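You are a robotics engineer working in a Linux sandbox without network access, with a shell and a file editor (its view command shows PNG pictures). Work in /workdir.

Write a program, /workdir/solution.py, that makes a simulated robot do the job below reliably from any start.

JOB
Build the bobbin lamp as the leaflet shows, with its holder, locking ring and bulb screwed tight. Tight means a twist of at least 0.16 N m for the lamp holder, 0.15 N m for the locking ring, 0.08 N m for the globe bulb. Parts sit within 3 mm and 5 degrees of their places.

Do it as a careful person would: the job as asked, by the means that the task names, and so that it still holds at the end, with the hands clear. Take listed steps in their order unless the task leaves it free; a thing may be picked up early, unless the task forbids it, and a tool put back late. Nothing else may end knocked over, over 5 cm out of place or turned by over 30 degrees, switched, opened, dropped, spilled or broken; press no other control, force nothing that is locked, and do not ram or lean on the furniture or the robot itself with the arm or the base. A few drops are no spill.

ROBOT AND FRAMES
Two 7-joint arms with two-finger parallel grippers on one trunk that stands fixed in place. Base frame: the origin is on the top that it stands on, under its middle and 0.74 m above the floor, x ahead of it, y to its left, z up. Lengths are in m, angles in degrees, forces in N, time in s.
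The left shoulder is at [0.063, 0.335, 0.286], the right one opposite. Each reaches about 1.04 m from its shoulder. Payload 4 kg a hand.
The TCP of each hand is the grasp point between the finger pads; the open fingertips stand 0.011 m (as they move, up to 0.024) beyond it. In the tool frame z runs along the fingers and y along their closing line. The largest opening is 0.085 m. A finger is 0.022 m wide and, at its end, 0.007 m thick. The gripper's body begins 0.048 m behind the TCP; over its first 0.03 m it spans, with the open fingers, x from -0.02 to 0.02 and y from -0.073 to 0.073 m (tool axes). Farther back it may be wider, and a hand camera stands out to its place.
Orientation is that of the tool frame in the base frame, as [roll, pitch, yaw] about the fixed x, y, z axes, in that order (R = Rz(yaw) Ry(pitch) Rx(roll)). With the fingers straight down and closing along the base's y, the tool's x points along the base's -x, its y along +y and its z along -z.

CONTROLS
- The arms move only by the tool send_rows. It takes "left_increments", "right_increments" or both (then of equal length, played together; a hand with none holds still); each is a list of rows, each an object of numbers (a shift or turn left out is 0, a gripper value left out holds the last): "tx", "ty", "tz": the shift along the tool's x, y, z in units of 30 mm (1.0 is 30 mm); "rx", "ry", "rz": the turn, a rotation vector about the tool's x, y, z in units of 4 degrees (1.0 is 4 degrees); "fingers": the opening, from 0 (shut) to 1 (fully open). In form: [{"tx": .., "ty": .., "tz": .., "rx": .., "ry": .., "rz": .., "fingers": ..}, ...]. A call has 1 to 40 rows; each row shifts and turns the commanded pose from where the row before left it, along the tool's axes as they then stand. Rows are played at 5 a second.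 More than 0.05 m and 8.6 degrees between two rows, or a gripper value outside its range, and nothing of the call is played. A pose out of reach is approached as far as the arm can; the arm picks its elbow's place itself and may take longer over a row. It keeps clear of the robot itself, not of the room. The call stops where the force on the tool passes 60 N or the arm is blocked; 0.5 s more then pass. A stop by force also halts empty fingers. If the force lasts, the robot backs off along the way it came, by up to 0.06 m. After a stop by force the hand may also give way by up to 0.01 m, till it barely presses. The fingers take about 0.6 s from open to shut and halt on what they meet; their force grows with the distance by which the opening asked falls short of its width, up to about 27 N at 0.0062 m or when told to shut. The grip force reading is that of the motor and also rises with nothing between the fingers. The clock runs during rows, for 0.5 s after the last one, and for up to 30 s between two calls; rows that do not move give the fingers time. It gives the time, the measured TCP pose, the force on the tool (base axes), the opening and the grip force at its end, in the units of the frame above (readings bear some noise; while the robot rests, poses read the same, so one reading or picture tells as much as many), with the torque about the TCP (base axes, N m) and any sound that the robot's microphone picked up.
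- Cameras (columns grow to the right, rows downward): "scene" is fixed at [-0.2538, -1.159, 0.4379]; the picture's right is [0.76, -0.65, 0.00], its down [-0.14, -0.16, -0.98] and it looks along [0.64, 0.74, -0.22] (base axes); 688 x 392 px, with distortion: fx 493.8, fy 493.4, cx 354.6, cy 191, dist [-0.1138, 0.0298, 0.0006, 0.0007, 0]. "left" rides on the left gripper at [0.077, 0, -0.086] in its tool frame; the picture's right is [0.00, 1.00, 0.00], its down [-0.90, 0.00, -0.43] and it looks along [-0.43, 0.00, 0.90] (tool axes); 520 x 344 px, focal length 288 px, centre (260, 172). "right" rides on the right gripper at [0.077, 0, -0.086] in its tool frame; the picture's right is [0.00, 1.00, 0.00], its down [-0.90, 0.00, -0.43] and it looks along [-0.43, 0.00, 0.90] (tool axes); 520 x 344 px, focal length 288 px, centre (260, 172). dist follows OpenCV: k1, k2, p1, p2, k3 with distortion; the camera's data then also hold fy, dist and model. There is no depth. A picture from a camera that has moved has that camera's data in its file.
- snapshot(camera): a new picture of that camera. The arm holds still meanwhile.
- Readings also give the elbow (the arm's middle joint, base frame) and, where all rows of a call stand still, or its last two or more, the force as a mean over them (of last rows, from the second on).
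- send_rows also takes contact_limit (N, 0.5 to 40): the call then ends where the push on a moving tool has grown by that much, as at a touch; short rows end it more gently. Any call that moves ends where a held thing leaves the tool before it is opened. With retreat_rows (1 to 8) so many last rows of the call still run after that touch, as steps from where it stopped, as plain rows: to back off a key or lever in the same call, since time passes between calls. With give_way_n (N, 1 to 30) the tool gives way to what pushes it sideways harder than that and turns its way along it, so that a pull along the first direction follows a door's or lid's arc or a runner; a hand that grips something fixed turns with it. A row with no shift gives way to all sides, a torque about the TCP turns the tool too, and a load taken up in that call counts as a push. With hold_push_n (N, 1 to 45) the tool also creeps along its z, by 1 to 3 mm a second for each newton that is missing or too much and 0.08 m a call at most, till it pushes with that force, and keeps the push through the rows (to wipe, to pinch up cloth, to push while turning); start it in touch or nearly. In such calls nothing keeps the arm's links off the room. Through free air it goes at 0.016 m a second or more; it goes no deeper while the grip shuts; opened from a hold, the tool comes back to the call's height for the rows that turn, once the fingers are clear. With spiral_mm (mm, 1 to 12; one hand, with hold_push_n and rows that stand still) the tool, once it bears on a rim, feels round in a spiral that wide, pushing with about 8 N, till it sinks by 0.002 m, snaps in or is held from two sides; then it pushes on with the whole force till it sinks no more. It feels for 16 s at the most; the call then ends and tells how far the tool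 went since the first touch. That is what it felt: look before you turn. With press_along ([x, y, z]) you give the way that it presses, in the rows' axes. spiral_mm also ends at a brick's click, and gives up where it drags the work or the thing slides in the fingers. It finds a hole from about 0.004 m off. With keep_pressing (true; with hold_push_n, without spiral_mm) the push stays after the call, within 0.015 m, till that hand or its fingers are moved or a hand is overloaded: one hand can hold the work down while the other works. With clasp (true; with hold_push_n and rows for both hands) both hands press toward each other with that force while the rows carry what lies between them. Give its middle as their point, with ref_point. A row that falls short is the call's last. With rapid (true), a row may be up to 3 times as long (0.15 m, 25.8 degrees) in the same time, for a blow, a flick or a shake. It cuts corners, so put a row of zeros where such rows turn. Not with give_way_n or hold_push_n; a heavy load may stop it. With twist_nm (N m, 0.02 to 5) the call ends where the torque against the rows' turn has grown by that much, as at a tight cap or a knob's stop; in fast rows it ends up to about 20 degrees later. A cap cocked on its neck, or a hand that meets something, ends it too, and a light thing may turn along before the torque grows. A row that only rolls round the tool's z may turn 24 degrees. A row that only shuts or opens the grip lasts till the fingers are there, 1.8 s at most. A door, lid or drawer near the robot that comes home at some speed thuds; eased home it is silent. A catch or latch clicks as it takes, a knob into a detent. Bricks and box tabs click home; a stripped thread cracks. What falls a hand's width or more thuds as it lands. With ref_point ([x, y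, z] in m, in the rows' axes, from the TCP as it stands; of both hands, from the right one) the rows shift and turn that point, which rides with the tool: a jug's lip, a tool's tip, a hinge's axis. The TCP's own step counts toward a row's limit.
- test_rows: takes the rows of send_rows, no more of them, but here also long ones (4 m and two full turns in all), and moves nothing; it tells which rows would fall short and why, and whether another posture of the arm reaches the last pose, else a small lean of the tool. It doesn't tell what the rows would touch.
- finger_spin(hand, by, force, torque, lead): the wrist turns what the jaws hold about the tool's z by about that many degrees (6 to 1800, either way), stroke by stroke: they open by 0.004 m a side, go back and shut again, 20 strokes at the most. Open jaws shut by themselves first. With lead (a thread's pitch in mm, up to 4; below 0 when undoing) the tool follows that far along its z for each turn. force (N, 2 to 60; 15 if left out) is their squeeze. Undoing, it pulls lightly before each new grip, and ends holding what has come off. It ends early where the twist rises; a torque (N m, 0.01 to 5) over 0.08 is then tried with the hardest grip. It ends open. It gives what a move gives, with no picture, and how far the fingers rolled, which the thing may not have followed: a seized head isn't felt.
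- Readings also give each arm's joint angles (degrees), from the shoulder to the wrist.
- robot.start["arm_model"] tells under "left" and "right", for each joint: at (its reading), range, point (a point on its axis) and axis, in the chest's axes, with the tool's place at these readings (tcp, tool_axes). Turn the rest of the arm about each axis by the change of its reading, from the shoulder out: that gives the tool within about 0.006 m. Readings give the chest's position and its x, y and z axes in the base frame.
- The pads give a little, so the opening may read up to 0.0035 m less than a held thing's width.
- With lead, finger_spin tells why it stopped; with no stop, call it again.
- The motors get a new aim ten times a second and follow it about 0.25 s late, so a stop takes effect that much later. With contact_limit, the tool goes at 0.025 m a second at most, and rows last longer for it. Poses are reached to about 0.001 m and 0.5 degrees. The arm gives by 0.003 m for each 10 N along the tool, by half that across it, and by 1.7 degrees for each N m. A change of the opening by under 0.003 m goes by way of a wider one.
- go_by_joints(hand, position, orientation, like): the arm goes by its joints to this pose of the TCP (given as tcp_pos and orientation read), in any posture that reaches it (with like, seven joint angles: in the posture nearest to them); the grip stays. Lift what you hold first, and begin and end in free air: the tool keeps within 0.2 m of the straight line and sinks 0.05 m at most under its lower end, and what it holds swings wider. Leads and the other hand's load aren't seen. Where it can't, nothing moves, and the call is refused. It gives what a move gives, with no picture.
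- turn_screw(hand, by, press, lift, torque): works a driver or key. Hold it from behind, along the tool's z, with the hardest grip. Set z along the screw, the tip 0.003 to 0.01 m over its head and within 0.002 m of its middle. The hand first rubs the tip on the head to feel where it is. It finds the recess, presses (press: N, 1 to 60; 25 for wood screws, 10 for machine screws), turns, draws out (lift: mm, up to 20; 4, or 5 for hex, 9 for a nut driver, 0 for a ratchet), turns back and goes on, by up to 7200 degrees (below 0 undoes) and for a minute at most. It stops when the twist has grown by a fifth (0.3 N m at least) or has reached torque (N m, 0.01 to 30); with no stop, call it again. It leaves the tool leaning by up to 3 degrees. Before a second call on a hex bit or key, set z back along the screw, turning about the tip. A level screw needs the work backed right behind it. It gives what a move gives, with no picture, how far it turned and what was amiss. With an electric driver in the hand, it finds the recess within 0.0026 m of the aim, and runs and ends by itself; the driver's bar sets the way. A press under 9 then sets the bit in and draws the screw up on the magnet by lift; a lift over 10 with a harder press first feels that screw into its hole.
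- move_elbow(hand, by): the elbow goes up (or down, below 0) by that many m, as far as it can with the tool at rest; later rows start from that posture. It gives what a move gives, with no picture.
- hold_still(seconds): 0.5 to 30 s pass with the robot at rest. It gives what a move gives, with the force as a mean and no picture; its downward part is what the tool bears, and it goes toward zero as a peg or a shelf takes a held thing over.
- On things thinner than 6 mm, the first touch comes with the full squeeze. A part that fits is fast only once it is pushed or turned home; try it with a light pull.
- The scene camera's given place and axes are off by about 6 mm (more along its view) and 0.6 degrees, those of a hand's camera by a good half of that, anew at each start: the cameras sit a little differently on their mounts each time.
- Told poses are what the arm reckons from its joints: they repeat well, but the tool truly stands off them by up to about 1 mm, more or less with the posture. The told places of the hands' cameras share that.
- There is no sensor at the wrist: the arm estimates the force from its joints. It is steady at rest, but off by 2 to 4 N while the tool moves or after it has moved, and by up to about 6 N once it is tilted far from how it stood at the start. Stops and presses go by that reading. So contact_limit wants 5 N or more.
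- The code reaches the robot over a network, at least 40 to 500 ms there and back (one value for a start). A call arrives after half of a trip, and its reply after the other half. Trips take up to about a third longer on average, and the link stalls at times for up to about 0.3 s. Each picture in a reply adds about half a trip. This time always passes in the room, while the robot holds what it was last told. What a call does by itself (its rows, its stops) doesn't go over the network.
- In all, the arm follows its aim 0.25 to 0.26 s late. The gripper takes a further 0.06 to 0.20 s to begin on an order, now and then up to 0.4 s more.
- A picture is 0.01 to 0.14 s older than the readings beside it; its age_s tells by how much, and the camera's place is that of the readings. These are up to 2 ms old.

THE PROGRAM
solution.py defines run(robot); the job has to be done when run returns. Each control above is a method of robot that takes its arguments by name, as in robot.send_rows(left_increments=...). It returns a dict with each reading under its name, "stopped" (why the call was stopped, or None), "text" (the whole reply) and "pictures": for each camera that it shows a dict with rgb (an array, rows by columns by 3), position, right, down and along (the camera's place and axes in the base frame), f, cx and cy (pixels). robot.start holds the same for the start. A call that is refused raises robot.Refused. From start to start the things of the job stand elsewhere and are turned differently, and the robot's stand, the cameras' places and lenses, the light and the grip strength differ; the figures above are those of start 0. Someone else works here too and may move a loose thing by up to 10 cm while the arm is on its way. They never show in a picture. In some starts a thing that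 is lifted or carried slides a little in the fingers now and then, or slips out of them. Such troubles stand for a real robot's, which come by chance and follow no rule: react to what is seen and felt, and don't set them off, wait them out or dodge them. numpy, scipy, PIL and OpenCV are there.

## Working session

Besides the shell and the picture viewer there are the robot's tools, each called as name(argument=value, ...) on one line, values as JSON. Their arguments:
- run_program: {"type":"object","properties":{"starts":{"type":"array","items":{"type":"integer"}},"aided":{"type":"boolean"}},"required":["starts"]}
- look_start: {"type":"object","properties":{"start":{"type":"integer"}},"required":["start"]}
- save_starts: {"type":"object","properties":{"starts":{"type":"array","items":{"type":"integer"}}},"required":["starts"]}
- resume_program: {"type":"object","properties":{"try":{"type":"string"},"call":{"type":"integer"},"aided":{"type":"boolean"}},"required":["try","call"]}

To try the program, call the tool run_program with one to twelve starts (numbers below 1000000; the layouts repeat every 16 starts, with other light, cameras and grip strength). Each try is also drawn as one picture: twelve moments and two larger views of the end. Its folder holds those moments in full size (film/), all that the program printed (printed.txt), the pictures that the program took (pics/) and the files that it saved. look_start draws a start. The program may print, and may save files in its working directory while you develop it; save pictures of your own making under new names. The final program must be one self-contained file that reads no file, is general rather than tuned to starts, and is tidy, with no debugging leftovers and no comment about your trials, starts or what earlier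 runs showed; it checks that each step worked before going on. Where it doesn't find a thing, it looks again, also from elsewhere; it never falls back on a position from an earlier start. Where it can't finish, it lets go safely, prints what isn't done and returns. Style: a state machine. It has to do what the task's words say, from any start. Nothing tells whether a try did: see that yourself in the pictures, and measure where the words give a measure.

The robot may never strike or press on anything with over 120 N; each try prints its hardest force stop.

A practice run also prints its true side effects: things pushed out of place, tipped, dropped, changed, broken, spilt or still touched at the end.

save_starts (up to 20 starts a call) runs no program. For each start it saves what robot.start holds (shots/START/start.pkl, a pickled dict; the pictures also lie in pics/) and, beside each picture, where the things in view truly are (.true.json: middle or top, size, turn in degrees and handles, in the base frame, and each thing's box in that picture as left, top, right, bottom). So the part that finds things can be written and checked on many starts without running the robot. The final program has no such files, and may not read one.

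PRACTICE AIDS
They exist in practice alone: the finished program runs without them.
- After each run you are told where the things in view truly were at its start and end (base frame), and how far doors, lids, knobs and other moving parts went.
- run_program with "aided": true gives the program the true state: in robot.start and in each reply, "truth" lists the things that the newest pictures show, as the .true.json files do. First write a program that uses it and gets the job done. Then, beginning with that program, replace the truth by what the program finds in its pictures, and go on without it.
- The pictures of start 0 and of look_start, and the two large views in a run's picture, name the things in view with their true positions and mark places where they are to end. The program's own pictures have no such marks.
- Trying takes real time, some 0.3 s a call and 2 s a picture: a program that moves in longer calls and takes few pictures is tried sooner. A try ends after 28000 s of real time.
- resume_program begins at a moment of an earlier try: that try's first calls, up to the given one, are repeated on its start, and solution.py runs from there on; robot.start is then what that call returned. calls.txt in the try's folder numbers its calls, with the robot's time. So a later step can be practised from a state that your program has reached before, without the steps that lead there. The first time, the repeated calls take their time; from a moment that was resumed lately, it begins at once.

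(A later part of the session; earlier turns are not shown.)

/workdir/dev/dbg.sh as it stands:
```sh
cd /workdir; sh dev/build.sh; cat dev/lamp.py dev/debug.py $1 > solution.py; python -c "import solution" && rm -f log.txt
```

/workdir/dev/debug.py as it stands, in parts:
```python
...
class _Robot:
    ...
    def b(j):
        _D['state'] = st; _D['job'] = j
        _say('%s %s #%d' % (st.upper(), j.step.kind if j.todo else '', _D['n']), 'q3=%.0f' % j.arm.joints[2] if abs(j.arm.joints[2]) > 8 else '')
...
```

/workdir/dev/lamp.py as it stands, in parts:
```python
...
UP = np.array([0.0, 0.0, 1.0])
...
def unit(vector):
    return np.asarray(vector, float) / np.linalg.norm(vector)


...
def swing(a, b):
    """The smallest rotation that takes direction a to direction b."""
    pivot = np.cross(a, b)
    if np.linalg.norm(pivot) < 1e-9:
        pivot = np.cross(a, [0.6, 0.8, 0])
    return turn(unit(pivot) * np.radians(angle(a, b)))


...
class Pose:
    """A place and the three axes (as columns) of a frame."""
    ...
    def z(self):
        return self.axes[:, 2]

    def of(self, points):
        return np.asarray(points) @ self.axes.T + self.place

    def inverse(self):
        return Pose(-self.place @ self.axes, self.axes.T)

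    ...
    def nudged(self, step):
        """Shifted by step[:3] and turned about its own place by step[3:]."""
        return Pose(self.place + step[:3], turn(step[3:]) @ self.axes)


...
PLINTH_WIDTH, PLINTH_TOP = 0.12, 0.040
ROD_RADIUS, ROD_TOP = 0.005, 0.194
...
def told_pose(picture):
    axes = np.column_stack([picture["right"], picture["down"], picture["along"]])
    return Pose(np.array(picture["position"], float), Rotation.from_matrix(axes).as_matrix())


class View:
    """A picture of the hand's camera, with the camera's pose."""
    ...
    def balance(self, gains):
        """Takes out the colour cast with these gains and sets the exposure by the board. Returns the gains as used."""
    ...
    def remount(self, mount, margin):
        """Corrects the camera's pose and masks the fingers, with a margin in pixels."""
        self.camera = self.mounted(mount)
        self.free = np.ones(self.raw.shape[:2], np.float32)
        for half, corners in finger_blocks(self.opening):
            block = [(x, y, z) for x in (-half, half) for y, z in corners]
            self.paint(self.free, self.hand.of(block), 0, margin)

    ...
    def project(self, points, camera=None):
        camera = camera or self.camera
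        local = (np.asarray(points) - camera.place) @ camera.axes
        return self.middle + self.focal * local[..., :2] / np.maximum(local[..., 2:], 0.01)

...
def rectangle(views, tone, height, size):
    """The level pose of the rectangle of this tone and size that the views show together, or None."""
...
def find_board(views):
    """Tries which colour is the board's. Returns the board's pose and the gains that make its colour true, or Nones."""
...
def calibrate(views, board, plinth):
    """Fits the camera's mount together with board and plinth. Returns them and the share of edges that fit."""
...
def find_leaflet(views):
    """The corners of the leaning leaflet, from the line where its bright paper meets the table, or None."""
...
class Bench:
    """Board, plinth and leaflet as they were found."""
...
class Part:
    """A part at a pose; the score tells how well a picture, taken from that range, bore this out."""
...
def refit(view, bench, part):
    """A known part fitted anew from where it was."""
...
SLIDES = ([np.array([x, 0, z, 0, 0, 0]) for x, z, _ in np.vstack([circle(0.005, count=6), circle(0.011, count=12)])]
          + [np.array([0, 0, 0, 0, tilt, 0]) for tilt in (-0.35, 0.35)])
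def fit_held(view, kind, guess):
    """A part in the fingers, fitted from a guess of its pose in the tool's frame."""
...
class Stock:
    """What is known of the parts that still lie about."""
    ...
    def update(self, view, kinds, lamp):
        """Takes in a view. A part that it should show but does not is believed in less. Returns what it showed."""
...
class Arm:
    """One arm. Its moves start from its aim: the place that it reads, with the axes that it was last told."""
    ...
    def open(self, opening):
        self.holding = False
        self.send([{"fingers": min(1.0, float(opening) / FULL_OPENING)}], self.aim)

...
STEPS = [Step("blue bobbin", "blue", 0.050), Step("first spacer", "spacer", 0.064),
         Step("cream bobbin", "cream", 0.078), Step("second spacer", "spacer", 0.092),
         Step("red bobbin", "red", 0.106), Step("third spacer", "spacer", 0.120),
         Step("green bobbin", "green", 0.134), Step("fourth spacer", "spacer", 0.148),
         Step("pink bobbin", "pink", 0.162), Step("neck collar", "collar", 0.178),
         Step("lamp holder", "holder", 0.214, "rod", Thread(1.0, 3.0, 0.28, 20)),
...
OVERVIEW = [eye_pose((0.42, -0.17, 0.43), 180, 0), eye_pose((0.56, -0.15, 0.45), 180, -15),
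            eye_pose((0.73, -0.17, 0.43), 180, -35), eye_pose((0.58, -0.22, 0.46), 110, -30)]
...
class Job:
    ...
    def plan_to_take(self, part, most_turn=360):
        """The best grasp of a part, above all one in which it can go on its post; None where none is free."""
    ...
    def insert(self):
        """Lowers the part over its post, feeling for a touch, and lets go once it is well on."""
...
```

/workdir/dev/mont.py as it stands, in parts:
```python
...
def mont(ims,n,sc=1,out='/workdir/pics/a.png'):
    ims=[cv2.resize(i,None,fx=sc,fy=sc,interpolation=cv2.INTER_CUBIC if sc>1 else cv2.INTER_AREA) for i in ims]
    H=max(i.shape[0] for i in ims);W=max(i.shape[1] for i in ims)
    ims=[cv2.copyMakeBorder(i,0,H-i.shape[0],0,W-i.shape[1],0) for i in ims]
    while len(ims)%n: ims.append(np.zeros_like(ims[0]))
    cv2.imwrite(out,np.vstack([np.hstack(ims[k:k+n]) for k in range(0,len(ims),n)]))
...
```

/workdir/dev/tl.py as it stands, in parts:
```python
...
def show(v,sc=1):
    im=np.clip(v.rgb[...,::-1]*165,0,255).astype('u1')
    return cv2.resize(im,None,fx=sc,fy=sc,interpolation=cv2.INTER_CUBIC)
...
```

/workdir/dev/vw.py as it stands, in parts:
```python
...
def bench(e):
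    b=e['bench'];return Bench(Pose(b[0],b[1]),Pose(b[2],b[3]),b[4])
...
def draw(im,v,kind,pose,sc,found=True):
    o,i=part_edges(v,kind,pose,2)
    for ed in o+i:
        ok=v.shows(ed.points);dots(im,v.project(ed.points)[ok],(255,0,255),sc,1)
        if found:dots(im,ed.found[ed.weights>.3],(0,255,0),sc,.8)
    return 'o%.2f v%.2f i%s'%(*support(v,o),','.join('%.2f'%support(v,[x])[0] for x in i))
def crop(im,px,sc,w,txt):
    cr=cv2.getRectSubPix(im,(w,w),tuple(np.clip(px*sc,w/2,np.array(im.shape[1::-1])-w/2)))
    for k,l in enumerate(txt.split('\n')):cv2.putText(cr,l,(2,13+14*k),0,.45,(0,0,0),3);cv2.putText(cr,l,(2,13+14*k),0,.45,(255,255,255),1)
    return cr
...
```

```bash
cd /workdir && python - <<'E'
from PIL import Image, ImageDraw
import glob
fs=['runs/032_start1004/pics/%d_right.png'%n for n in (230,232,234,236,242,250)]
W=Image.new('RGB',(520*3,344*2))
for i,f in enumerate(fs):
    m=Image.open(f).convert('RGB');ImageDraw.Draw(m).text((4,4),f[-13:],fill=(255,0,0)); W.paste(m,(520*(i%3),344*(i//3)))
W.save('pics/a.png')
E
cat runs/032_start1004/pics/242_right.json; cat dev/mkres.py; grep -n "holder" -A14 runs/033_start1004/log.txt | sed -n 1,60p | cut -c1-220
```

```text
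{"position": [0.6146, -0.1411, 0.3602], "right": [0.2558, -0.9667, -0.0024], "down": [-0.873, -0.2321, 0.429], "along": [-0.4153, -0.1077, -0.9033], "f": 288.0, "cx": 260.0, "cy": 172.0, "age_s": 0.03}# builds a solution.py that restores the Job from a view of an earlier run:  mkres.py 022:25 232 body.py
import sys,os,subprocess
os.chdir('/workdir/dev')
from vw import *
es=load(sys.argv[1]);e=next(x for x in es if x['n']==int(sys.argv[2]))
first=next(x for x in es if x['bench']);S=Stock(bench(first))
for x in es:
    if x['n']>e['n']: break
    if x['state']=='grasp' and x['target']: S.parts=[p for p in S.parts if np.linalg.norm(p.pose.place-x['target'][1])>.01]
    if x['state'] in ('survey','search') or (x['state']=='approach' and x['n']>e['n']-30):
        lamp=[Part(k,Pose(p)) for k,p in (x['lamp'] or first['lamp'])]
        S.update(view(x,[first]),Counter(s.kind for s in STEPS[len(e['lamp'])-1:]),lamp)
m=Pose(*e['hand']).inverse()*told_pose(e['pic'])
L=lambda v: v.tolist() if isinstance(v,np.ndarray) else [L(x) for x in v] if isinstance(v,(list,tuple)) else float(v) if isinstance(v,np.floating) else v
st={k:L(e[k]) for k in ('mount','gains','load','target','lamp','bench')};st['m']=L([m.place,m.axes]);st['stock']=[L([p.kind,p.pose.place,p.pose.axes,p.score,p.range]) for p in S.parts]
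open('/tmp/extra.py','w').write('''

_ST=%r
def restore(robot):
    A=np.array;s=_ST;R=_Robot(robot)
    J=Job.__new__(Job);J.robot=R;a=J.arm=Arm.__new__(Arm);a.robot,a.side=R,"right";a.read(robot.start);a.mount=Pose(A(s['m'][0]),A(s['m'][1]))
    b=s['bench'];J.bench=Bench(Pose(A(b[0]),A(b[1])),Pose(A(b[2]),A(b[3])),None if b[4] is None else A(b[4]));J.stock=Stock(J.bench)
    J.stock.parts=[Part(k,Pose(A(p),A(x)),sc,r) for k,p,x,sc,r in s['stock']]
    J.mount,J.gains=A(s['mount']),A(s['gains']);J.lamp=[Part(k,Pose(A(p))) for k,p in s['lamp']];J.todo=STEPS[len(J.lamp)-1:]
    J.load,J.target=[s[k] and Part(s[k][0],Pose(A(s[k][1]),A(s[k][2]))) for k in ('load','target')]
    a.holding=bool(J.load);J.plan=J.load and Grasp(Hold(J.load,GRIPS[J.load.kind][0]),[a.aim]*4)
    J.tries=J.states=0;J.tight=False;J.trouble=None;J.shunned=[];_D['job']=J;_D['last']=robot.start
    return J
def run(robot):
    t0=_time.time()
    try: body(restore(robot))
    except Exception: print(_tb.format_exc()[-900:])
    print('real %%.0f s, clock %%.0f'%%(_time.time()-t0,_D['clock']));_pk.dump(_D['views'],open('views.pkl','wb'))
'''%st+open(sys.argv[3]).read())
subprocess.run('sh /workdir/dev/dbg.sh /tmp/extra.py',shell=True)
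181:  344 CHOOSE holder #198 
182:  344 APPROACH holder #198 
183-  344    plan a-0 roll10 held(0.0,0.0,31.4) way(0.0,0.0,1.0)
184-  348    #200 seen True (580,-330,41) s0.79 err(-1.5,0.2,0.0) tilt 0/0
185:  348 CLOSE_IN holder #200 q3=9
186-  350    #202 seen True (580,-330,41) s0.76 err(-1.6,-0.0,0.2) tilt 0/0
187:  353 GRASP holder #203 q3=8
188-  354    shut w27.2 off (0.1,0.1,-0.3)
189:  357 CARRY holder #207 q3=9
190-  360    #209 load True s0.67 (1.3,0.2,31.5) a-0 err(-2.3,-0.2,0.2) tilt 0/0 w27.2
191-  360    post (577.9,-150.5) err(-1.1,0.5)
192:  360 INSERT holder #209 
193-  362    #211 bring (-0.4,0.5,0.3) to 226.0 F (0.4,-0.5,0.1)
194-  365    #212 bring (0.9,-0.5,-0.4) to 218.0 F (2.7,-0.4,0.3)
195-  365    open at (0.9,-0.5,217.6) F (2.7,-0.4,0.3)
196:  366 SCREW holder #213 
197-  429    #215 finger_spin (579.0,-151.3,246.7) F (-0.7,-0.8,-0.6) w40.8 q (40,38,40,70,-24,79,-167) fingers rolled: 900.0 strokes: 6 
198-  456    #217 finger_spin (579.4,-151.2,246.0) F (0.9,1.6,-0.9) w40.8 q (32,36,25,69,-15,78,-113) fingers rolled: 144.0 strokes: 3 stopped: the twist at the wrist rose to the torque asked for 
199-  468    #219 finger_spin (579.7,-150.6,245.6) F (0.2,0.3,0.2) w39.9 q (33,37,26,69,-15,78,-117) fingers rolled: 1.0 strokes: 2 stopped: the twist at the wrist rose to the torque asked for 
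200:  468 CHECK holder #219 q3=26
201-  470    #221 sits True (1.2,0.4,-0.1) o0.93 v1.00 f1.00
202-  470 CHOOSE shade #221 q3=26
203-  470 APPROACH shade #221 q3=26
204-  470    plan a-40 roll-10 held(-32.5,-84.0,47.7) way(-0.6,0.1,0.8)
205-  476    #223 seen True (919,-62,59) s0.66 err(-0.9,1.9,-0.7) tilt 7/7
206-  476 CLOSE_IN shade #223 q3=11
207-  478    #225 seen True (919,-63,60) s0.70 err(-1.4,1.3,0.4) tilt 7/7
208-  481 GRASP shade #226 q3=10
209-  482    shut w5.3 off (0.2,-0.3,-1.0)
210-  485 CARRY shade #230 q3=11
211-  489    #232 load True s0.78 (-29.5,-84.3,45.7) a-40 err(-1.7,-0.0,0.2) tilt 2/2 w5.3
212-  489    post (578.4,-150.6) err(-1.6,0.4)
213-  489 INSERT shade #232 q3=-19
214-  499    #236 bring (0.8,0.6,1.3) to 256.0 F (1.8,-3.5,-1.6)
```

View /workdir/pics/a.png

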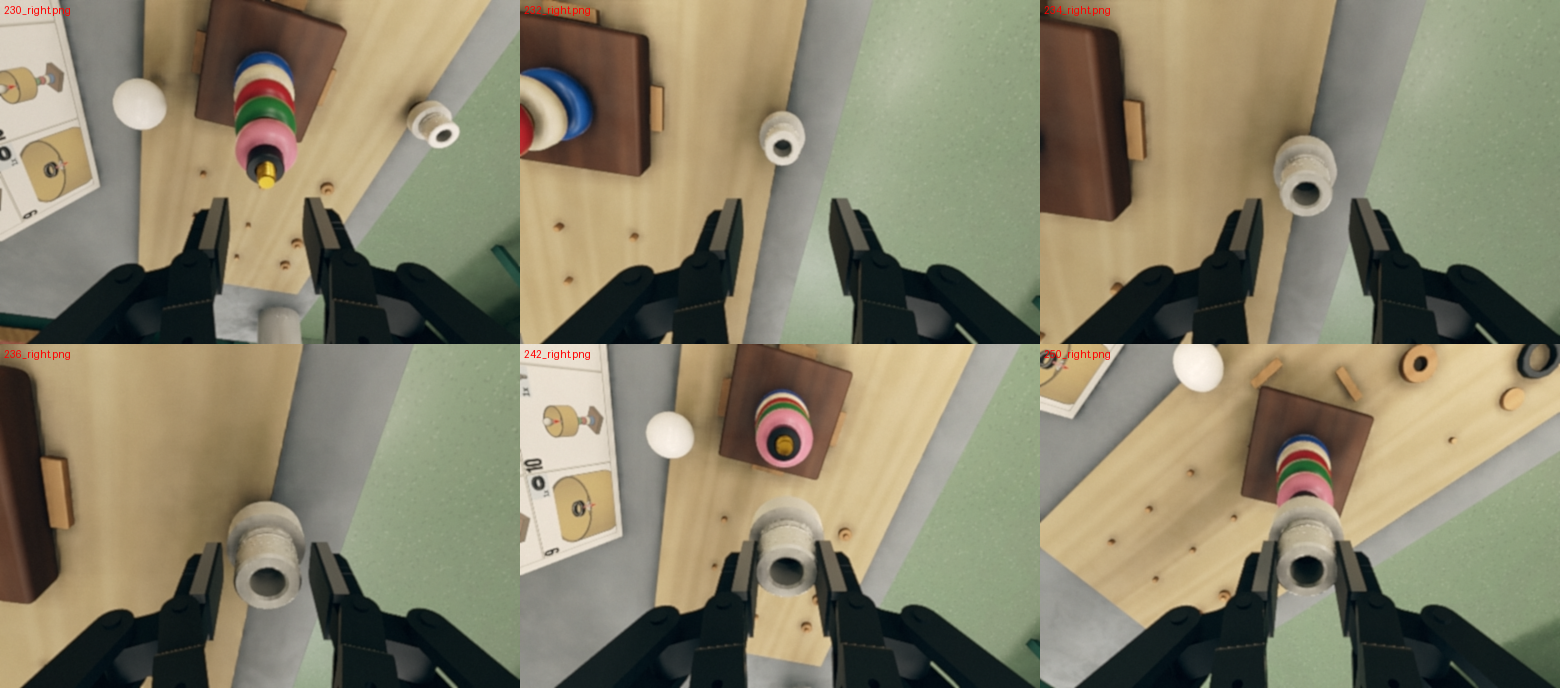

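```bash
cd /workdir && cat > dev/pics.py <<'E'
# views from the pics folder of a run without debug wrapper
import json,glob,sys,numpy as np
from PIL import Image
sys.path.insert(0,'/workdir/dev')
from lamp import *
def pic(f):
    d=json.load(open(f[:-4]+'.json'));d['rgb']=np.array(Image.open(f).convert('RGB'));return d
class Run:
    def __init__(s,name):
        s.d='/workdir/runs/%s/pics/'%name;s.n=sorted(int(f.split('/')[-1].split('_')[0]) for f in glob.glob(s.d+'*_right.png'))[1:]
        s.m=Pose(np.array([0.077,0,-0.086]),Rotation.from_matrix(np.column_stack([[0,1,0],[-.9032,0,-.4293],[-.4293,0,.9032]])).as_matrix())
        vs=[s.raw(n,.085) for n in s.n[:7]]
        for v in vs: v.remount(np.zeros(6),12)
        board,s.gains=find_board(vs[:4]);plinth=rectangle(vs[:4],'walnut',PLINTH_TOP,(.12,.12))
        for v in vs[4:]: s.gains=v.balance(s.gains)
        s.mount,board,plinth,share=calibrate(vs,board,plinth)
        for v in vs: v.remount(s.mount,3)
        s.bench=Bench(board,plinth,find_leaflet(vs));s.survey=vs
    def raw(s,n,w):
        p=pic(s.d+'%03d_right.png'%n);return View(p,told_pose(p)*s.m.inverse(),w)
    def view(s,n,w):
        v=s.raw(n,w);v.balance(s.gains);v.remount(s.mount,3);return v
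E
cat > dev/t33.py <<'E'
from pics import *
R=Run('032_start1004');print(R.mount,R.bench.plinth.place)
v=R.view(236,.040);p=refit(v,R.bench,Part('holder',Pose(np.array([.580,-.330,.041]))));print(p.pose.place,p.score)
h=v.hand.inverse()*p.pose;print('at grasp',h.place*1e3,h.z)
load=Pose(np.array([h.place[0],0,h.place[2]]),swing(UP,unit(h.z*[1,0,1])))
for n in (242,250):
    v=R.view(n,.0272);b=fit_held(v,'holder',load);print(n,'own',(b.pose.place*1e3).round(1),b.pose.z.round(2),round(b.score,2))
    for r in sorted([fit_held(v,'holder',load.nudged(s)) for s in SLIDES],key=lambda p:-p.score)[:6]: print('   ',(r.pose.place*1e3).round(1),r.pose.z.round(2),round(r.score,2))
E
cd dev && python t33.py; cd ..; cat > solution.py <<'E'
def run(robot):
    s=robot.start
    print(s['text'])
    o=robot.snapshot(camera='right')
    for t in o['truth']:
        if t['name'] in('lamp holder','lamp plinth'): print(t)
    o=robot.hold_still(seconds=1);print('still',o['right_tcp_pos'],o['right_contact_force'])
    o=robot.send_rows(right_increments=[{'tz':0.0}]*3,hold_push_n=8,spiral_mm=4);print(o['text'])
    for k in range(6):
        o=robot.send_rows(right_increments=[{'tz':-1.5/30}]);a=o['right_contact_force']
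        o=robot.hold_still(seconds=1);z=[(t['name'],t['centre']) for t in robot.snapshot(camera='right')['truth'] if t['name'] in('lamp holder','lamp plinth')]
        print(o['right_tcp_pos'],a,o['right_contact_force'],o['right_moment'],z)
E
```

```text
[-0.00380632  0.00272913 -0.00353145 -0.00087951  0.0052654   0.0015923 ] [ 0.578691  -0.1502242  0.       ]
[ 0.58046859 -0.32994518  0.04099301] 0.49159112689378964
at grasp [ 1.4602674  -0.04499764 31.73465006] [ 0.0022886  -0.00162428 -0.99999606]
242 own [ 3.6  0.3 33.7] [ 0.05 -0.01 -1.  ] 0.55
    [ 0.4  0.4 41.4] [-0.01 -0.02 -1.  ] 0.73
    [ 0.1  0.4 42.1] [-0.02 -0.02 -1.  ] 0.73
    [ 1.8  0.3 38.1] [ 0.01 -0.02 -1.  ] 0.69
    [ 2.1  0.3 37.6] [ 0.01 -0.02 -1.  ] 0.65
    [ 4.7  0.  32.6] [ 0.12 -0.02 -0.99] 0.55
    [ 3.9  0.3 33.3] [ 0.06 -0.   -1.  ] 0.53
250 own [ 3.8  0.  33.7] [ 0.06 -0.01 -1.  ] 0.56
    [ 0.3  0.3 41.8] [ 0.   -0.02 -1.  ] 0.72
    [ 0.1  0.3 42.4] [-0.   -0.02 -1.  ] 0.71
    [ 2.7  0.1 36.2] [ 0.04 -0.01 -1.  ] 0.62
    [ 2.5  0.1 36.6] [ 0.04 -0.01 -1.  ] 0.6
    [ 3.9 -0.  33.4] [ 0.06 -0.01 -1.  ] 0.55
    [ 5.7 -0.2 29.2] [ 0.09 -0.01 -1.  ] 0.42
```

resume_program(try="032_start1004", call=214, aided=true)

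```text
start 1004: the program ran to its end; ended at 388 s after 21 calls; force stops 0; side effects: bl holder is still touched; picture: runs/034_start1004/film.png
truly, at the start (base frame, m): wooden bobbin middle [0.46, -0.02, 0.018], turned -68.0 degrees; brass spacer middle [0.45, -0.276, 0.024], turned 0.0 degrees; wooden bobbin middle [0.195, -0.163, 0.022], turned -99.0 degrees; brass spacer middle [0.39, -0.276, 0.024], turned 0.0 degrees; wooden bobbin middle [0.296, -0.117, 0.022], turned 58.0 degrees; brass spacer middle [0.33, -0.276, 0.024], turned 0.0 degrees; wooden bobbin middle [0.516, -0.353, 0.01], turned -147.0 degrees; brass spacer middle [0.27, -0.276, 0.024], turned 0.0 degrees; wooden bobbin middle [0.405, -0.328, 0.022], turned -71.0 degrees; neck collar middle [0.212, -0.105, 0.018], turned -55.0 degrees; leaf shade middle [0.92, -0.064, 0.06], turned -99.0 degrees; lamp holder middle [0.582, -0.33, 0.041], turned 108.0 degrees; locking ring middle [0.824, -0.258, 0.018], turned -95.0 degrees; globe bulb middle [0.536, -0.046, 0.05], turned 102.0 degrees; lamp leaflet middle [0.561, 0.142, 0.133], turned 6.0 degrees; lamp plinth middle [0.58, -0.151, 0.103], turned 0.0 degrees
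truly, at the end (base frame, m): wooden bobbin middle [0.578, -0.15, 0.051], turned -50.0 degrees; brass spacer middle [0.577, -0.15, 0.065], turned 22.0 degrees; wooden bobbin middle [0.577, -0.15, 0.079], turned -160.0 degrees; brass spacer middle [0.577, -0.15, 0.093], turned 43.0 degrees; wooden bobbin middle [0.577, -0.15, 0.107], turned 41.0 degrees; brass spacer middle [0.577, -0.15, 0.12], turned 11.0 degrees; wooden bobbin middle [0.577, -0.15, 0.134], turned 147.0 degrees; brass spacer middle [0.576, -0.15, 0.148], turned 53.0 degrees; wooden bobbin middle [0.576, -0.151, 0.162], turned -144.0 degrees; neck collar middle [0.575, -0.15, 0.178], turned -77.0 degrees; leaf shade middle [0.92, -0.063, 0.06], turned -99.0 degrees; lamp holder middle [0.575, -0.15, 0.218], turned 106.0 degrees; locking ring middle [0.824, -0.258, 0.018], turned -95.0 degrees; globe bulb middle [0.536, -0.046, 0.05], turned 102.0 degrees; lamp plinth middle [0.577, -0.15, 0.104], turned 0.0 degrees; lamp board middle [0.58, -0.181, 0.015], turned 0.0 degrees
ition: [0.0001, -0.0, 0.2859]
chest axes: [[1.0, 0.0, 0.0], [0.0, 1.0, 0.0], [0.0, 0.0, 1.0]]
stopped in row 9 (right hand): the force on the tool changed by as much as was asked; the commanded pose now lies on the row's line, as far along as the tool got
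{'name': 'lamp holder', 'centre': [0.577, -0.151, 0.218], 'size': [0.038, 0.038, 0.058], 'yaw': 108.0, 'tilt': 4, 'foot_top_z': [0.187, 0.248]}
{'name': 'lamp plinth', 'centre': [0.579, -0.151, 0.103], 'size': [0.12, 0.12, 0.182], 'yaw': 0.0, 'tilt': 0, 'foot_top_z': [0.012, 0.194]}
still [0.5729, -0.1519, 0.2554] [3.8, -1.1, 1.2]
clock: 373.1
left_tcp_pos: [0.45, 0.2299, 0.4696]
left_orientation: [179.9, 0.0, -165.2]
left_contact_force: [-2.0, 1.2, -1.0]
left_mean force: [-1.15, -0.33, -0.83]
left_moment: [-0.2, -0.38, 0.11]
left_gripper_width: 0.0852
left_grasp_force: 0.1
left_joint angles: [-1.0, 15.2, -23.1, 60.0, 6.2, 105.9, 145.5]
left_elbow: [0.168, 0.338, 0.693]
right_tcp_pos: [0.5744, -0.1518, 0.2541]
right_orientation: [-179.6, -3.2, 14.4]
right_contact_force: [4.2, -3.0, 7.2]
right_mean force: [3.65, -0.08, 7.06]
right_moment: [0.07, -0.08, 0.0]
right_gripper_width: 0.0269
right_grasp_force: 40.6
right_joint angles: [25.4, 32.0, 11.5, 73.0, -6.7, 72.4, 0.4]
right_elbow: [0.265, -0.2391, 0.642]
right joints allow a turn about the tool's z of: [210.0, -220.0]
the right tool went since the first touch: [0.0014, 0.0001, -0.001]
chest position: [0.0001, -0.0, 0.2859]
chest axes: [[1.0, 0.0, 0.0001], [0.0, 1.0, 0.0], [-0.0001, 0.0, 1.0]]
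[0.5743, -0.1517, 0.2541] [5.9, -2.7, 5.5] [5.9, -3.1, 4.5] [0.04, 0.14, 0.08] [('lamp holder', [0.578, -0.151, 0.217]), ('lamp plinth', [0.578, -0.151, 0.103])]
[0.574, -0.1516, 0.2542] [6.2, -2.1, 1.8] [5.7, -2.2, 2.3] [-0.08, 0.04, 0.13] [('lamp holder', [0.578, -0.151, 0.217]), ('lamp plinth', [0.578, -0.151, 0.103])]
[0.5739, -0.1515, 0.2542] [5.3, -2.2, 0.7] [5.6, -2.0, 0.8] [-0.11, -0.03, 0.13] [('lamp holder', [0.577, -0.151, 0.217]), ('lamp plinth', [0.578, -0.151, 0.103])]
[0.5735, -0.1513, 0.2545] [5.8, -1.9, -0.5] [5.8, -1.9, -0.6] [-0.07, 0.02, 0.13] [('lamp holder', [0.577, -0.151, 0.217]), ('lamp plinth', [0.578, -0.151, 0.103])]
[0.5722, -0.1511, 0.2549] [5.7, -1.8, -4.6] [5.6, -1.4, -4.6] [-0.01, -0.03, 0.13] [('lamp holder', [0.576, -0.15, 0.217]), ('lamp plinth', [0.578, -0.15, 0.104])]
[0.5714, -0.1512, 0.2552] [5.1, -1.4, -5.8] [5.3, -1.4, -5.8] [-0.04, -0.04, 0.11] [('lamp holder', [0.575, -0.15, 0.218]), ('lamp plinth', [0.577, -0.15, 0.104])]
```

```bash
cd /workdir; cat dev/vw.py | head -40; cat > dev/t34.py <<'E'
# true slides in the fingers between grasp and carry
from vw import *
import glob,os,pickle
NM={0.052:'blue',0.048:'cream',0.044:'red',0.041:'green',0.037:'pink'}
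def kind(t):
    n=t['name']
    if 'bobbin' in n: return NM.get(t['size'][0],n)
    return {'brass spacer':'spacer','neck collar':'collar','leaf shade':'shade','lamp holder':'holder','locking ring':'ring','globe bulb':'bulb'}.get(n,n)
def true(e,k):
    H=Pose(*e['hand']);ts=[t for t in e['truth'] or [] if kind(t)==k]
    t=min(ts,key=lambda t:np.linalg.norm(np.array(t['centre'])-H.place),default=None)
    if t is None or np.linalg.norm(np.array(t['centre'])-H.place)>.13: return None
    return H.inverse().of(t['centre']),t['tilt'],H
if __name__=='__main__':
  N=0
  for f in sorted(glob.glob('/workdir/runs/0*/views.pkl')):
    if f.split('/')[-2][:3] not in('022','023','024','025','031','033'): continue
    es=pickle.load(open(f,'rb'));g=None
    for e in es:
        if e['state']=='grasp': g=true(e,e['kind'])
        if e['state']=='carry' and g:
            c=true(e,e['kind'])
            if c:
                N+=1;d=c[0]-g[0];d[1]=0
                if np.linalg.norm(d)>.0028 and e['kind']!='shade': print(f.split('/')[-2],e['n'],e['kind'],'tool',(d*1e3).round(1),'down in tool',(-UP@g[2].axes).round(2),(-UP@c[2].axes).round(2),'tilt',g[1],c[1])
            g=None
  print(N)
E
cd dev && python t34.py
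```

```text
from tl import *
import pickle
def load(run):
    return pickle.load(open(glob.glob('/workdir/runs/%s*/views.pkl'%run.replace(':','_start'))[0],'rb'))
def view(e,es=None):
    v=View(e['pic'],Pose(*e['hand']),e['opening']);v.balance(e['gains'] if e['gains'] is not None else next(x['gains'] for x in es if x['gains'] is not None))
    v.remount(e['mount'] if e['bench'] or not es else es[-1]['mount'],3);return v
def bench(e):
    b=e['bench'];return Bench(Pose(b[0],b[1]),Pose(b[2],b[3]),b[4])
def job(e):
    J=Job.__new__(Job);J.bench=bench(e);J.lamp=[Part(k,Pose(p)) for k,p in e['lamp']];J.todo=STEPS[len(J.lamp)-1:]
    J.load=e['load'] and Part(e['load'][0],Pose(*e['load'][1:]));J.target=e['target'] and Part(e['target'][0],Pose(*e['target'][1:]));return J
def draw(im,v,kind,pose,sc,found=True):
    o,i=part_edges(v,kind,pose,2)
    for ed in o+i:
        ok=v.shows(ed.points);dots(im,v.project(ed.points)[ok],(255,0,255),sc,1)
        if found:dots(im,ed.found[ed.weights>.3],(0,255,0),sc,.8)
    return 'o%.2f v%.2f i%s'%(*support(v,o),','.join('%.2f'%support(v,[x])[0] for x in i))
def crop(im,px,sc,w,txt):
    cr=cv2.getRectSubPix(im,(w,w),tuple(np.clip(px*sc,w/2,np.array(im.shape[1::-1])-w/2)))
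    for k,l in enumerate(txt.split('\n')):cv2.putText(cr,l,(2,13+14*k),0,.45,(0,0,0),3);cv2.putText(cr,l,(2,13+14*k),0,.45,(255,255,255),1)
    return cr
if __name__=='__main__':
    ims=[];sc=float(os.environ.get('SC',2.5)) if (os:=__import__('os')) else 0;W=int(os.environ.get('W',400))
    for arg in sys.argv[1:]:
        run,ns=arg.split('/');es=load(run)
        for e in es:
            if str(e['n']) not in ns.split(',') and e['state'] not in ns.split(','):continue
            v=view(e,es);im=show(v,sc);J=job(e);txt='%s #%d %s %s\n'%(run,e['n'],e['state'],e['kind']);px=v.middle
            if J.load:
                J.fit_load(v);P=v.hand*J.load.pose;txt+=draw(im,v,J.load.kind,P,sc)+' s%.2f\n'%confirm(v,J.load.kind,P)
                J.fit_post(v);txt+=draw(im,v,J.post.kind,J.post.pose,sc);px=(v.project(P.place)+v.project(J.post.pose.place))/2
            elif e['state']=='check':
                P=Pose(J.on_post(J.step.seat));txt+=draw(im,v,J.step.kind,P,sc);px=v.project(P.place)
            elif J.target:
                t=refit(v,J.bench,J.target);txt+=draw(im,v,t.kind,t.pose,sc)+' s%.2f'%t.score;px=v.project(t.pose.place)
            ims.append(crop(im,px,sc,W,txt) if W else crop(im,px,sc,1,'') if 0 else im)
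    mont(ims[:20],int(os.environ.get('N',5)),1)
022_start29 213 holder tool [-0.3  0.   2.8] down in tool [-0.24 -0.21  0.95] [ 1.   -0.    0.05] tilt 102 5
025_start38 46 spacer tool [2.1 0.  2.8] down in tool [-0.    0.01  1.  ] [-0.01  0.    1.  ] tilt 0 1
025_start46 277 bulb tool [-2.7  0.  -5.6] down in tool [0.5  0.   0.87] [0.5  0.   0.86] tilt 0 2
031_start237 28 blue tool [3.9 0.  4.8] down in tool [ 0.5  -0.17  0.85] [ 0.83 -0.    0.56] tilt 30 4
031_start255 225 holder tool [2.  0.  9.5] down in tool [-0.05  0.43  0.9 ] [ 0.98 -0.   -0.18] tilt 102 9
031_start266 172 pink tool [-1.7  0.  -2.4] down in tool [ 0.17 -0.    0.98] [0.18 0.   0.98] tilt 0 3
033_start1008 65 cream tool [-0.5  0.   3.3] down in tool [0. 0. 1.] [0. 0. 1.] tilt 0 1
516
```

```bash
cd /workdir && python - <<'E'
from PIL import Image, ImageDraw
import glob
fs=sorted(glob.glob('runs/032_start1008/pics/*_right.png'))
print(' '.join(f.split('/')[-1][:3] for f in fs))
fs=fs[-24:-12]
W=Image.new('RGB',(520*4,344*3))
for i,f in enumerate(fs):
    m=Image.open(f).convert('RGB');ImageDraw.Draw(m).text((4,4),f[-13:],fill=(255,0,0)); W.paste(m,(520*(i%4),344*(i//4)))
W.resize((1664,826)).save('pics/a.png')
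E
```

```text
000 006 008 011 013 016 018 021 024 026 029 035 044 047 049 052 058 067 069 072 074 080 089 091 094 096 102 111 113 115 118 123 132 134 136 138 146 149 151 153 155 163 166 168 170 176 178 180 182 188 196 198 200 202 208 215 218 220 222 227 235 237 239 241 247 254 257 259 261 269 272 274 276 278 280 282 284 287 289 291 293 295 297 299 302 304 306
```

View /workdir/pics/a.png

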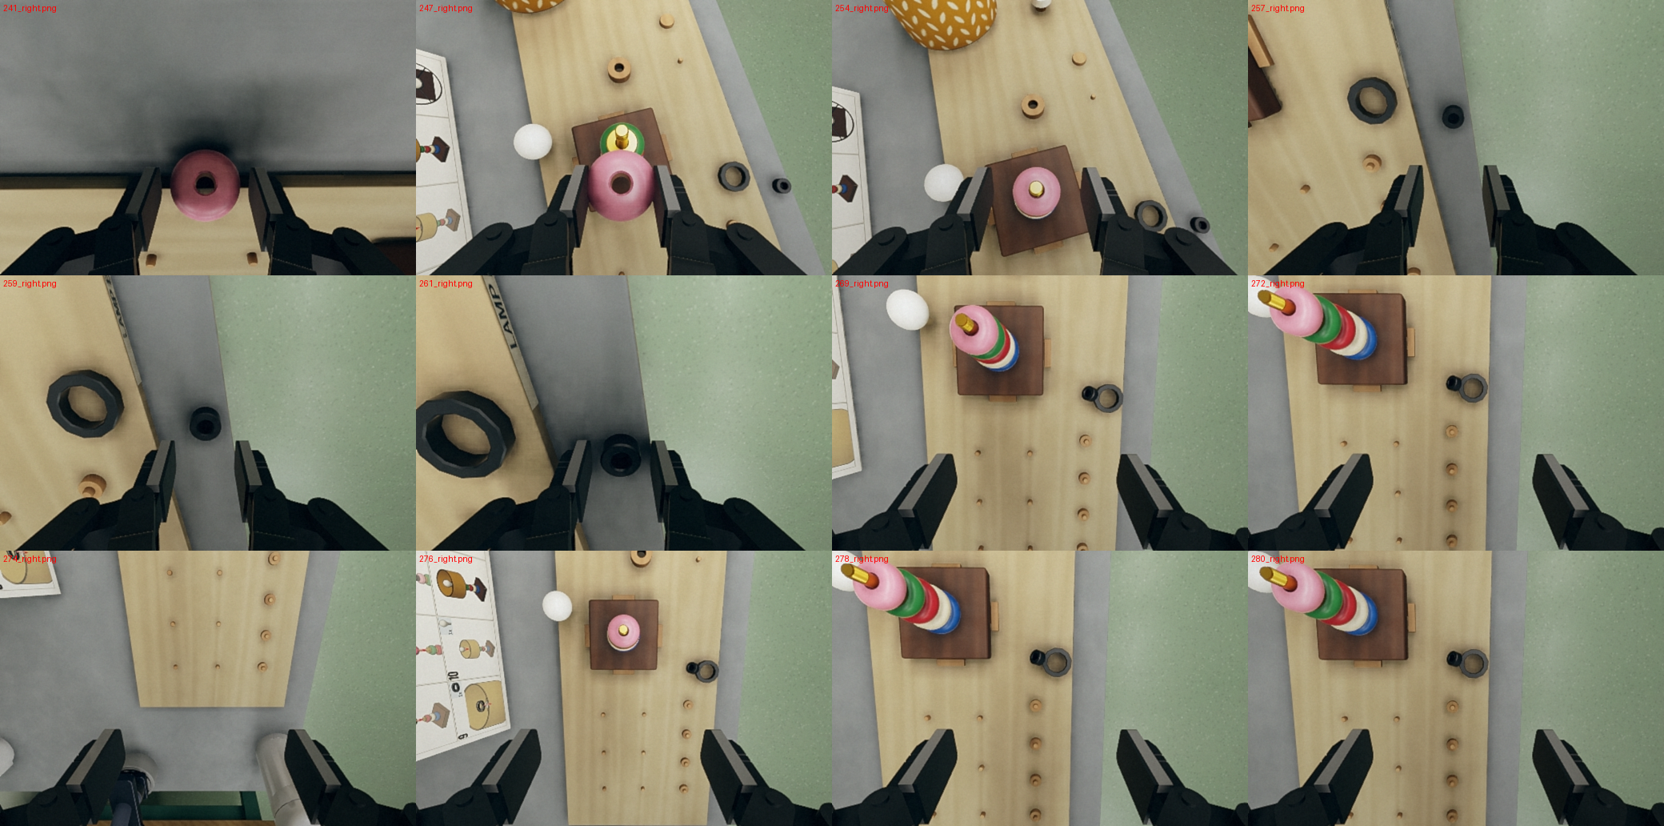

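```bash
cd /workdir/dev && cat > t35.py <<'E'
from pics import *
from vw import draw,crop,show,mont
R=Run('032_start1008')
S=Stock(R.bench);lamp=[Part("rod",Pose(R.bench.plinth.of([0,0,ROD_TOP])))]+[Part(s.kind,Pose(R.bench.plinth.of([0,0,s.seat]))) for s in STEPS[:9]]
W=Counter(s.kind for s in STEPS[9:])
for v in R.survey: S.update(v,W,lamp[:1])
for n,w in((257,.034),(259,.034)): S.update(R.view(n,w),W,lamp)
S.parts=[p for p in S.parts if p.kind!='collar']
ims=[]
J=Job.__new__(Job);J.bench,J.stock,J.lamp,J.todo,J.load,J.shunned=R.bench,S,lamp,STEPS[9:],None,[]
J.arm=Arm.__new__(Arm);J.arm.aim=OVERVIEW[1]
for n in (269,272,276,278,280):
    v=R.view(n,.085);S.update(v,W,lamp);im=show(v,5)
    for p in S.parts:
        if p.kind in('collar','ring') and np.linalg.norm(p.pose.place[:2]-[.52,-.29])<.05:
            draw(im,v,p.kind,p.pose,5,False);g=p.kind=='collar' and J.plan_to_take(p)
            print(n,p.kind,(p.pose.place*1e3).round(),p.pose.z.round(2),round(p.score,2),bool(g))
    ims.append(crop(im,v.project(np.array([.52,-.29,.02])),5,400,str(n)))
    S.parts=[p for p in S.parts if p.kind!='collar']
mont(ims,5,1)
E
python t35.py; cat t32.py | head -40
```

```text
269 ring [ 515. -299.   18.] [0. 0. 1.] 0.84 False
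269 collar [ 521. -279.   21.] [0.14 0.42 0.9 ] 0.7 False
272 ring [ 515. -299.   18.] [0. 0. 1.] 0.84 False
276 ring [ 515. -299.   18.] [0. 0. 1.] 0.84 False
276 collar [ 521. -279.   22.] [0.2  0.5  0.84] 0.64 False
278 ring [ 515. -299.   18.] [0. 0. 1.] 0.84 False
278 collar [ 522. -279.   23.] [ 0.68 -0.51  0.53] 0.38 True
280 ring [ 515. -299.   18.] [0. 0. 1.] 0.84 False
from t24 import *
def why(J,p):
    room=J.room(without=p);C=Counter();best=[];nol=[]
    turned=[p.pose*Pose(np.zeros(3),about_z(h)) for h in range(0,360,10)]
    for hold,cost in holds(p.kind,0):
        for hand in (q*hold.part.pose.inverse() for q in turned):
            if hand.z[2]>=-.4: continue
            if strain(hand)==np.inf: C['strain']+=1;continue
            g=room.tight.gap(arm_points(hand,hold.grip.width));h=hold.part.pose;a=round(-np.degrees(np.arctan2(h.z[0],-h.z[2])));best.append((round(float(g)*1e3,1),a))
            if g<.0008: C['gap']+=1;continue
            l=lane_to(hand,hold,room);C['lane' if not l else 'ok']+=1
            if not l: nol.append((a,round(bearing(hand)[5])))
    return dict(C),sorted(set(best))[-5:],sorted(set(nol))[:14]
if __name__=='__main__':
    J=setup('031:252',268);J.lamp=J.lamp[:13];J.todo=STEPS[12:];J.stock.parts=[]
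    for xy in ((.929,-.081),(.916,-.073),(.57,-.01),(.674,-.138),(.879,-.354)):
        P=Pose(np.r_[xy,0]);P.place[2]=J.bench.resting('ring',P);print(xy,P.place[2].round(4),*why(J,Part('ring',P)))
```

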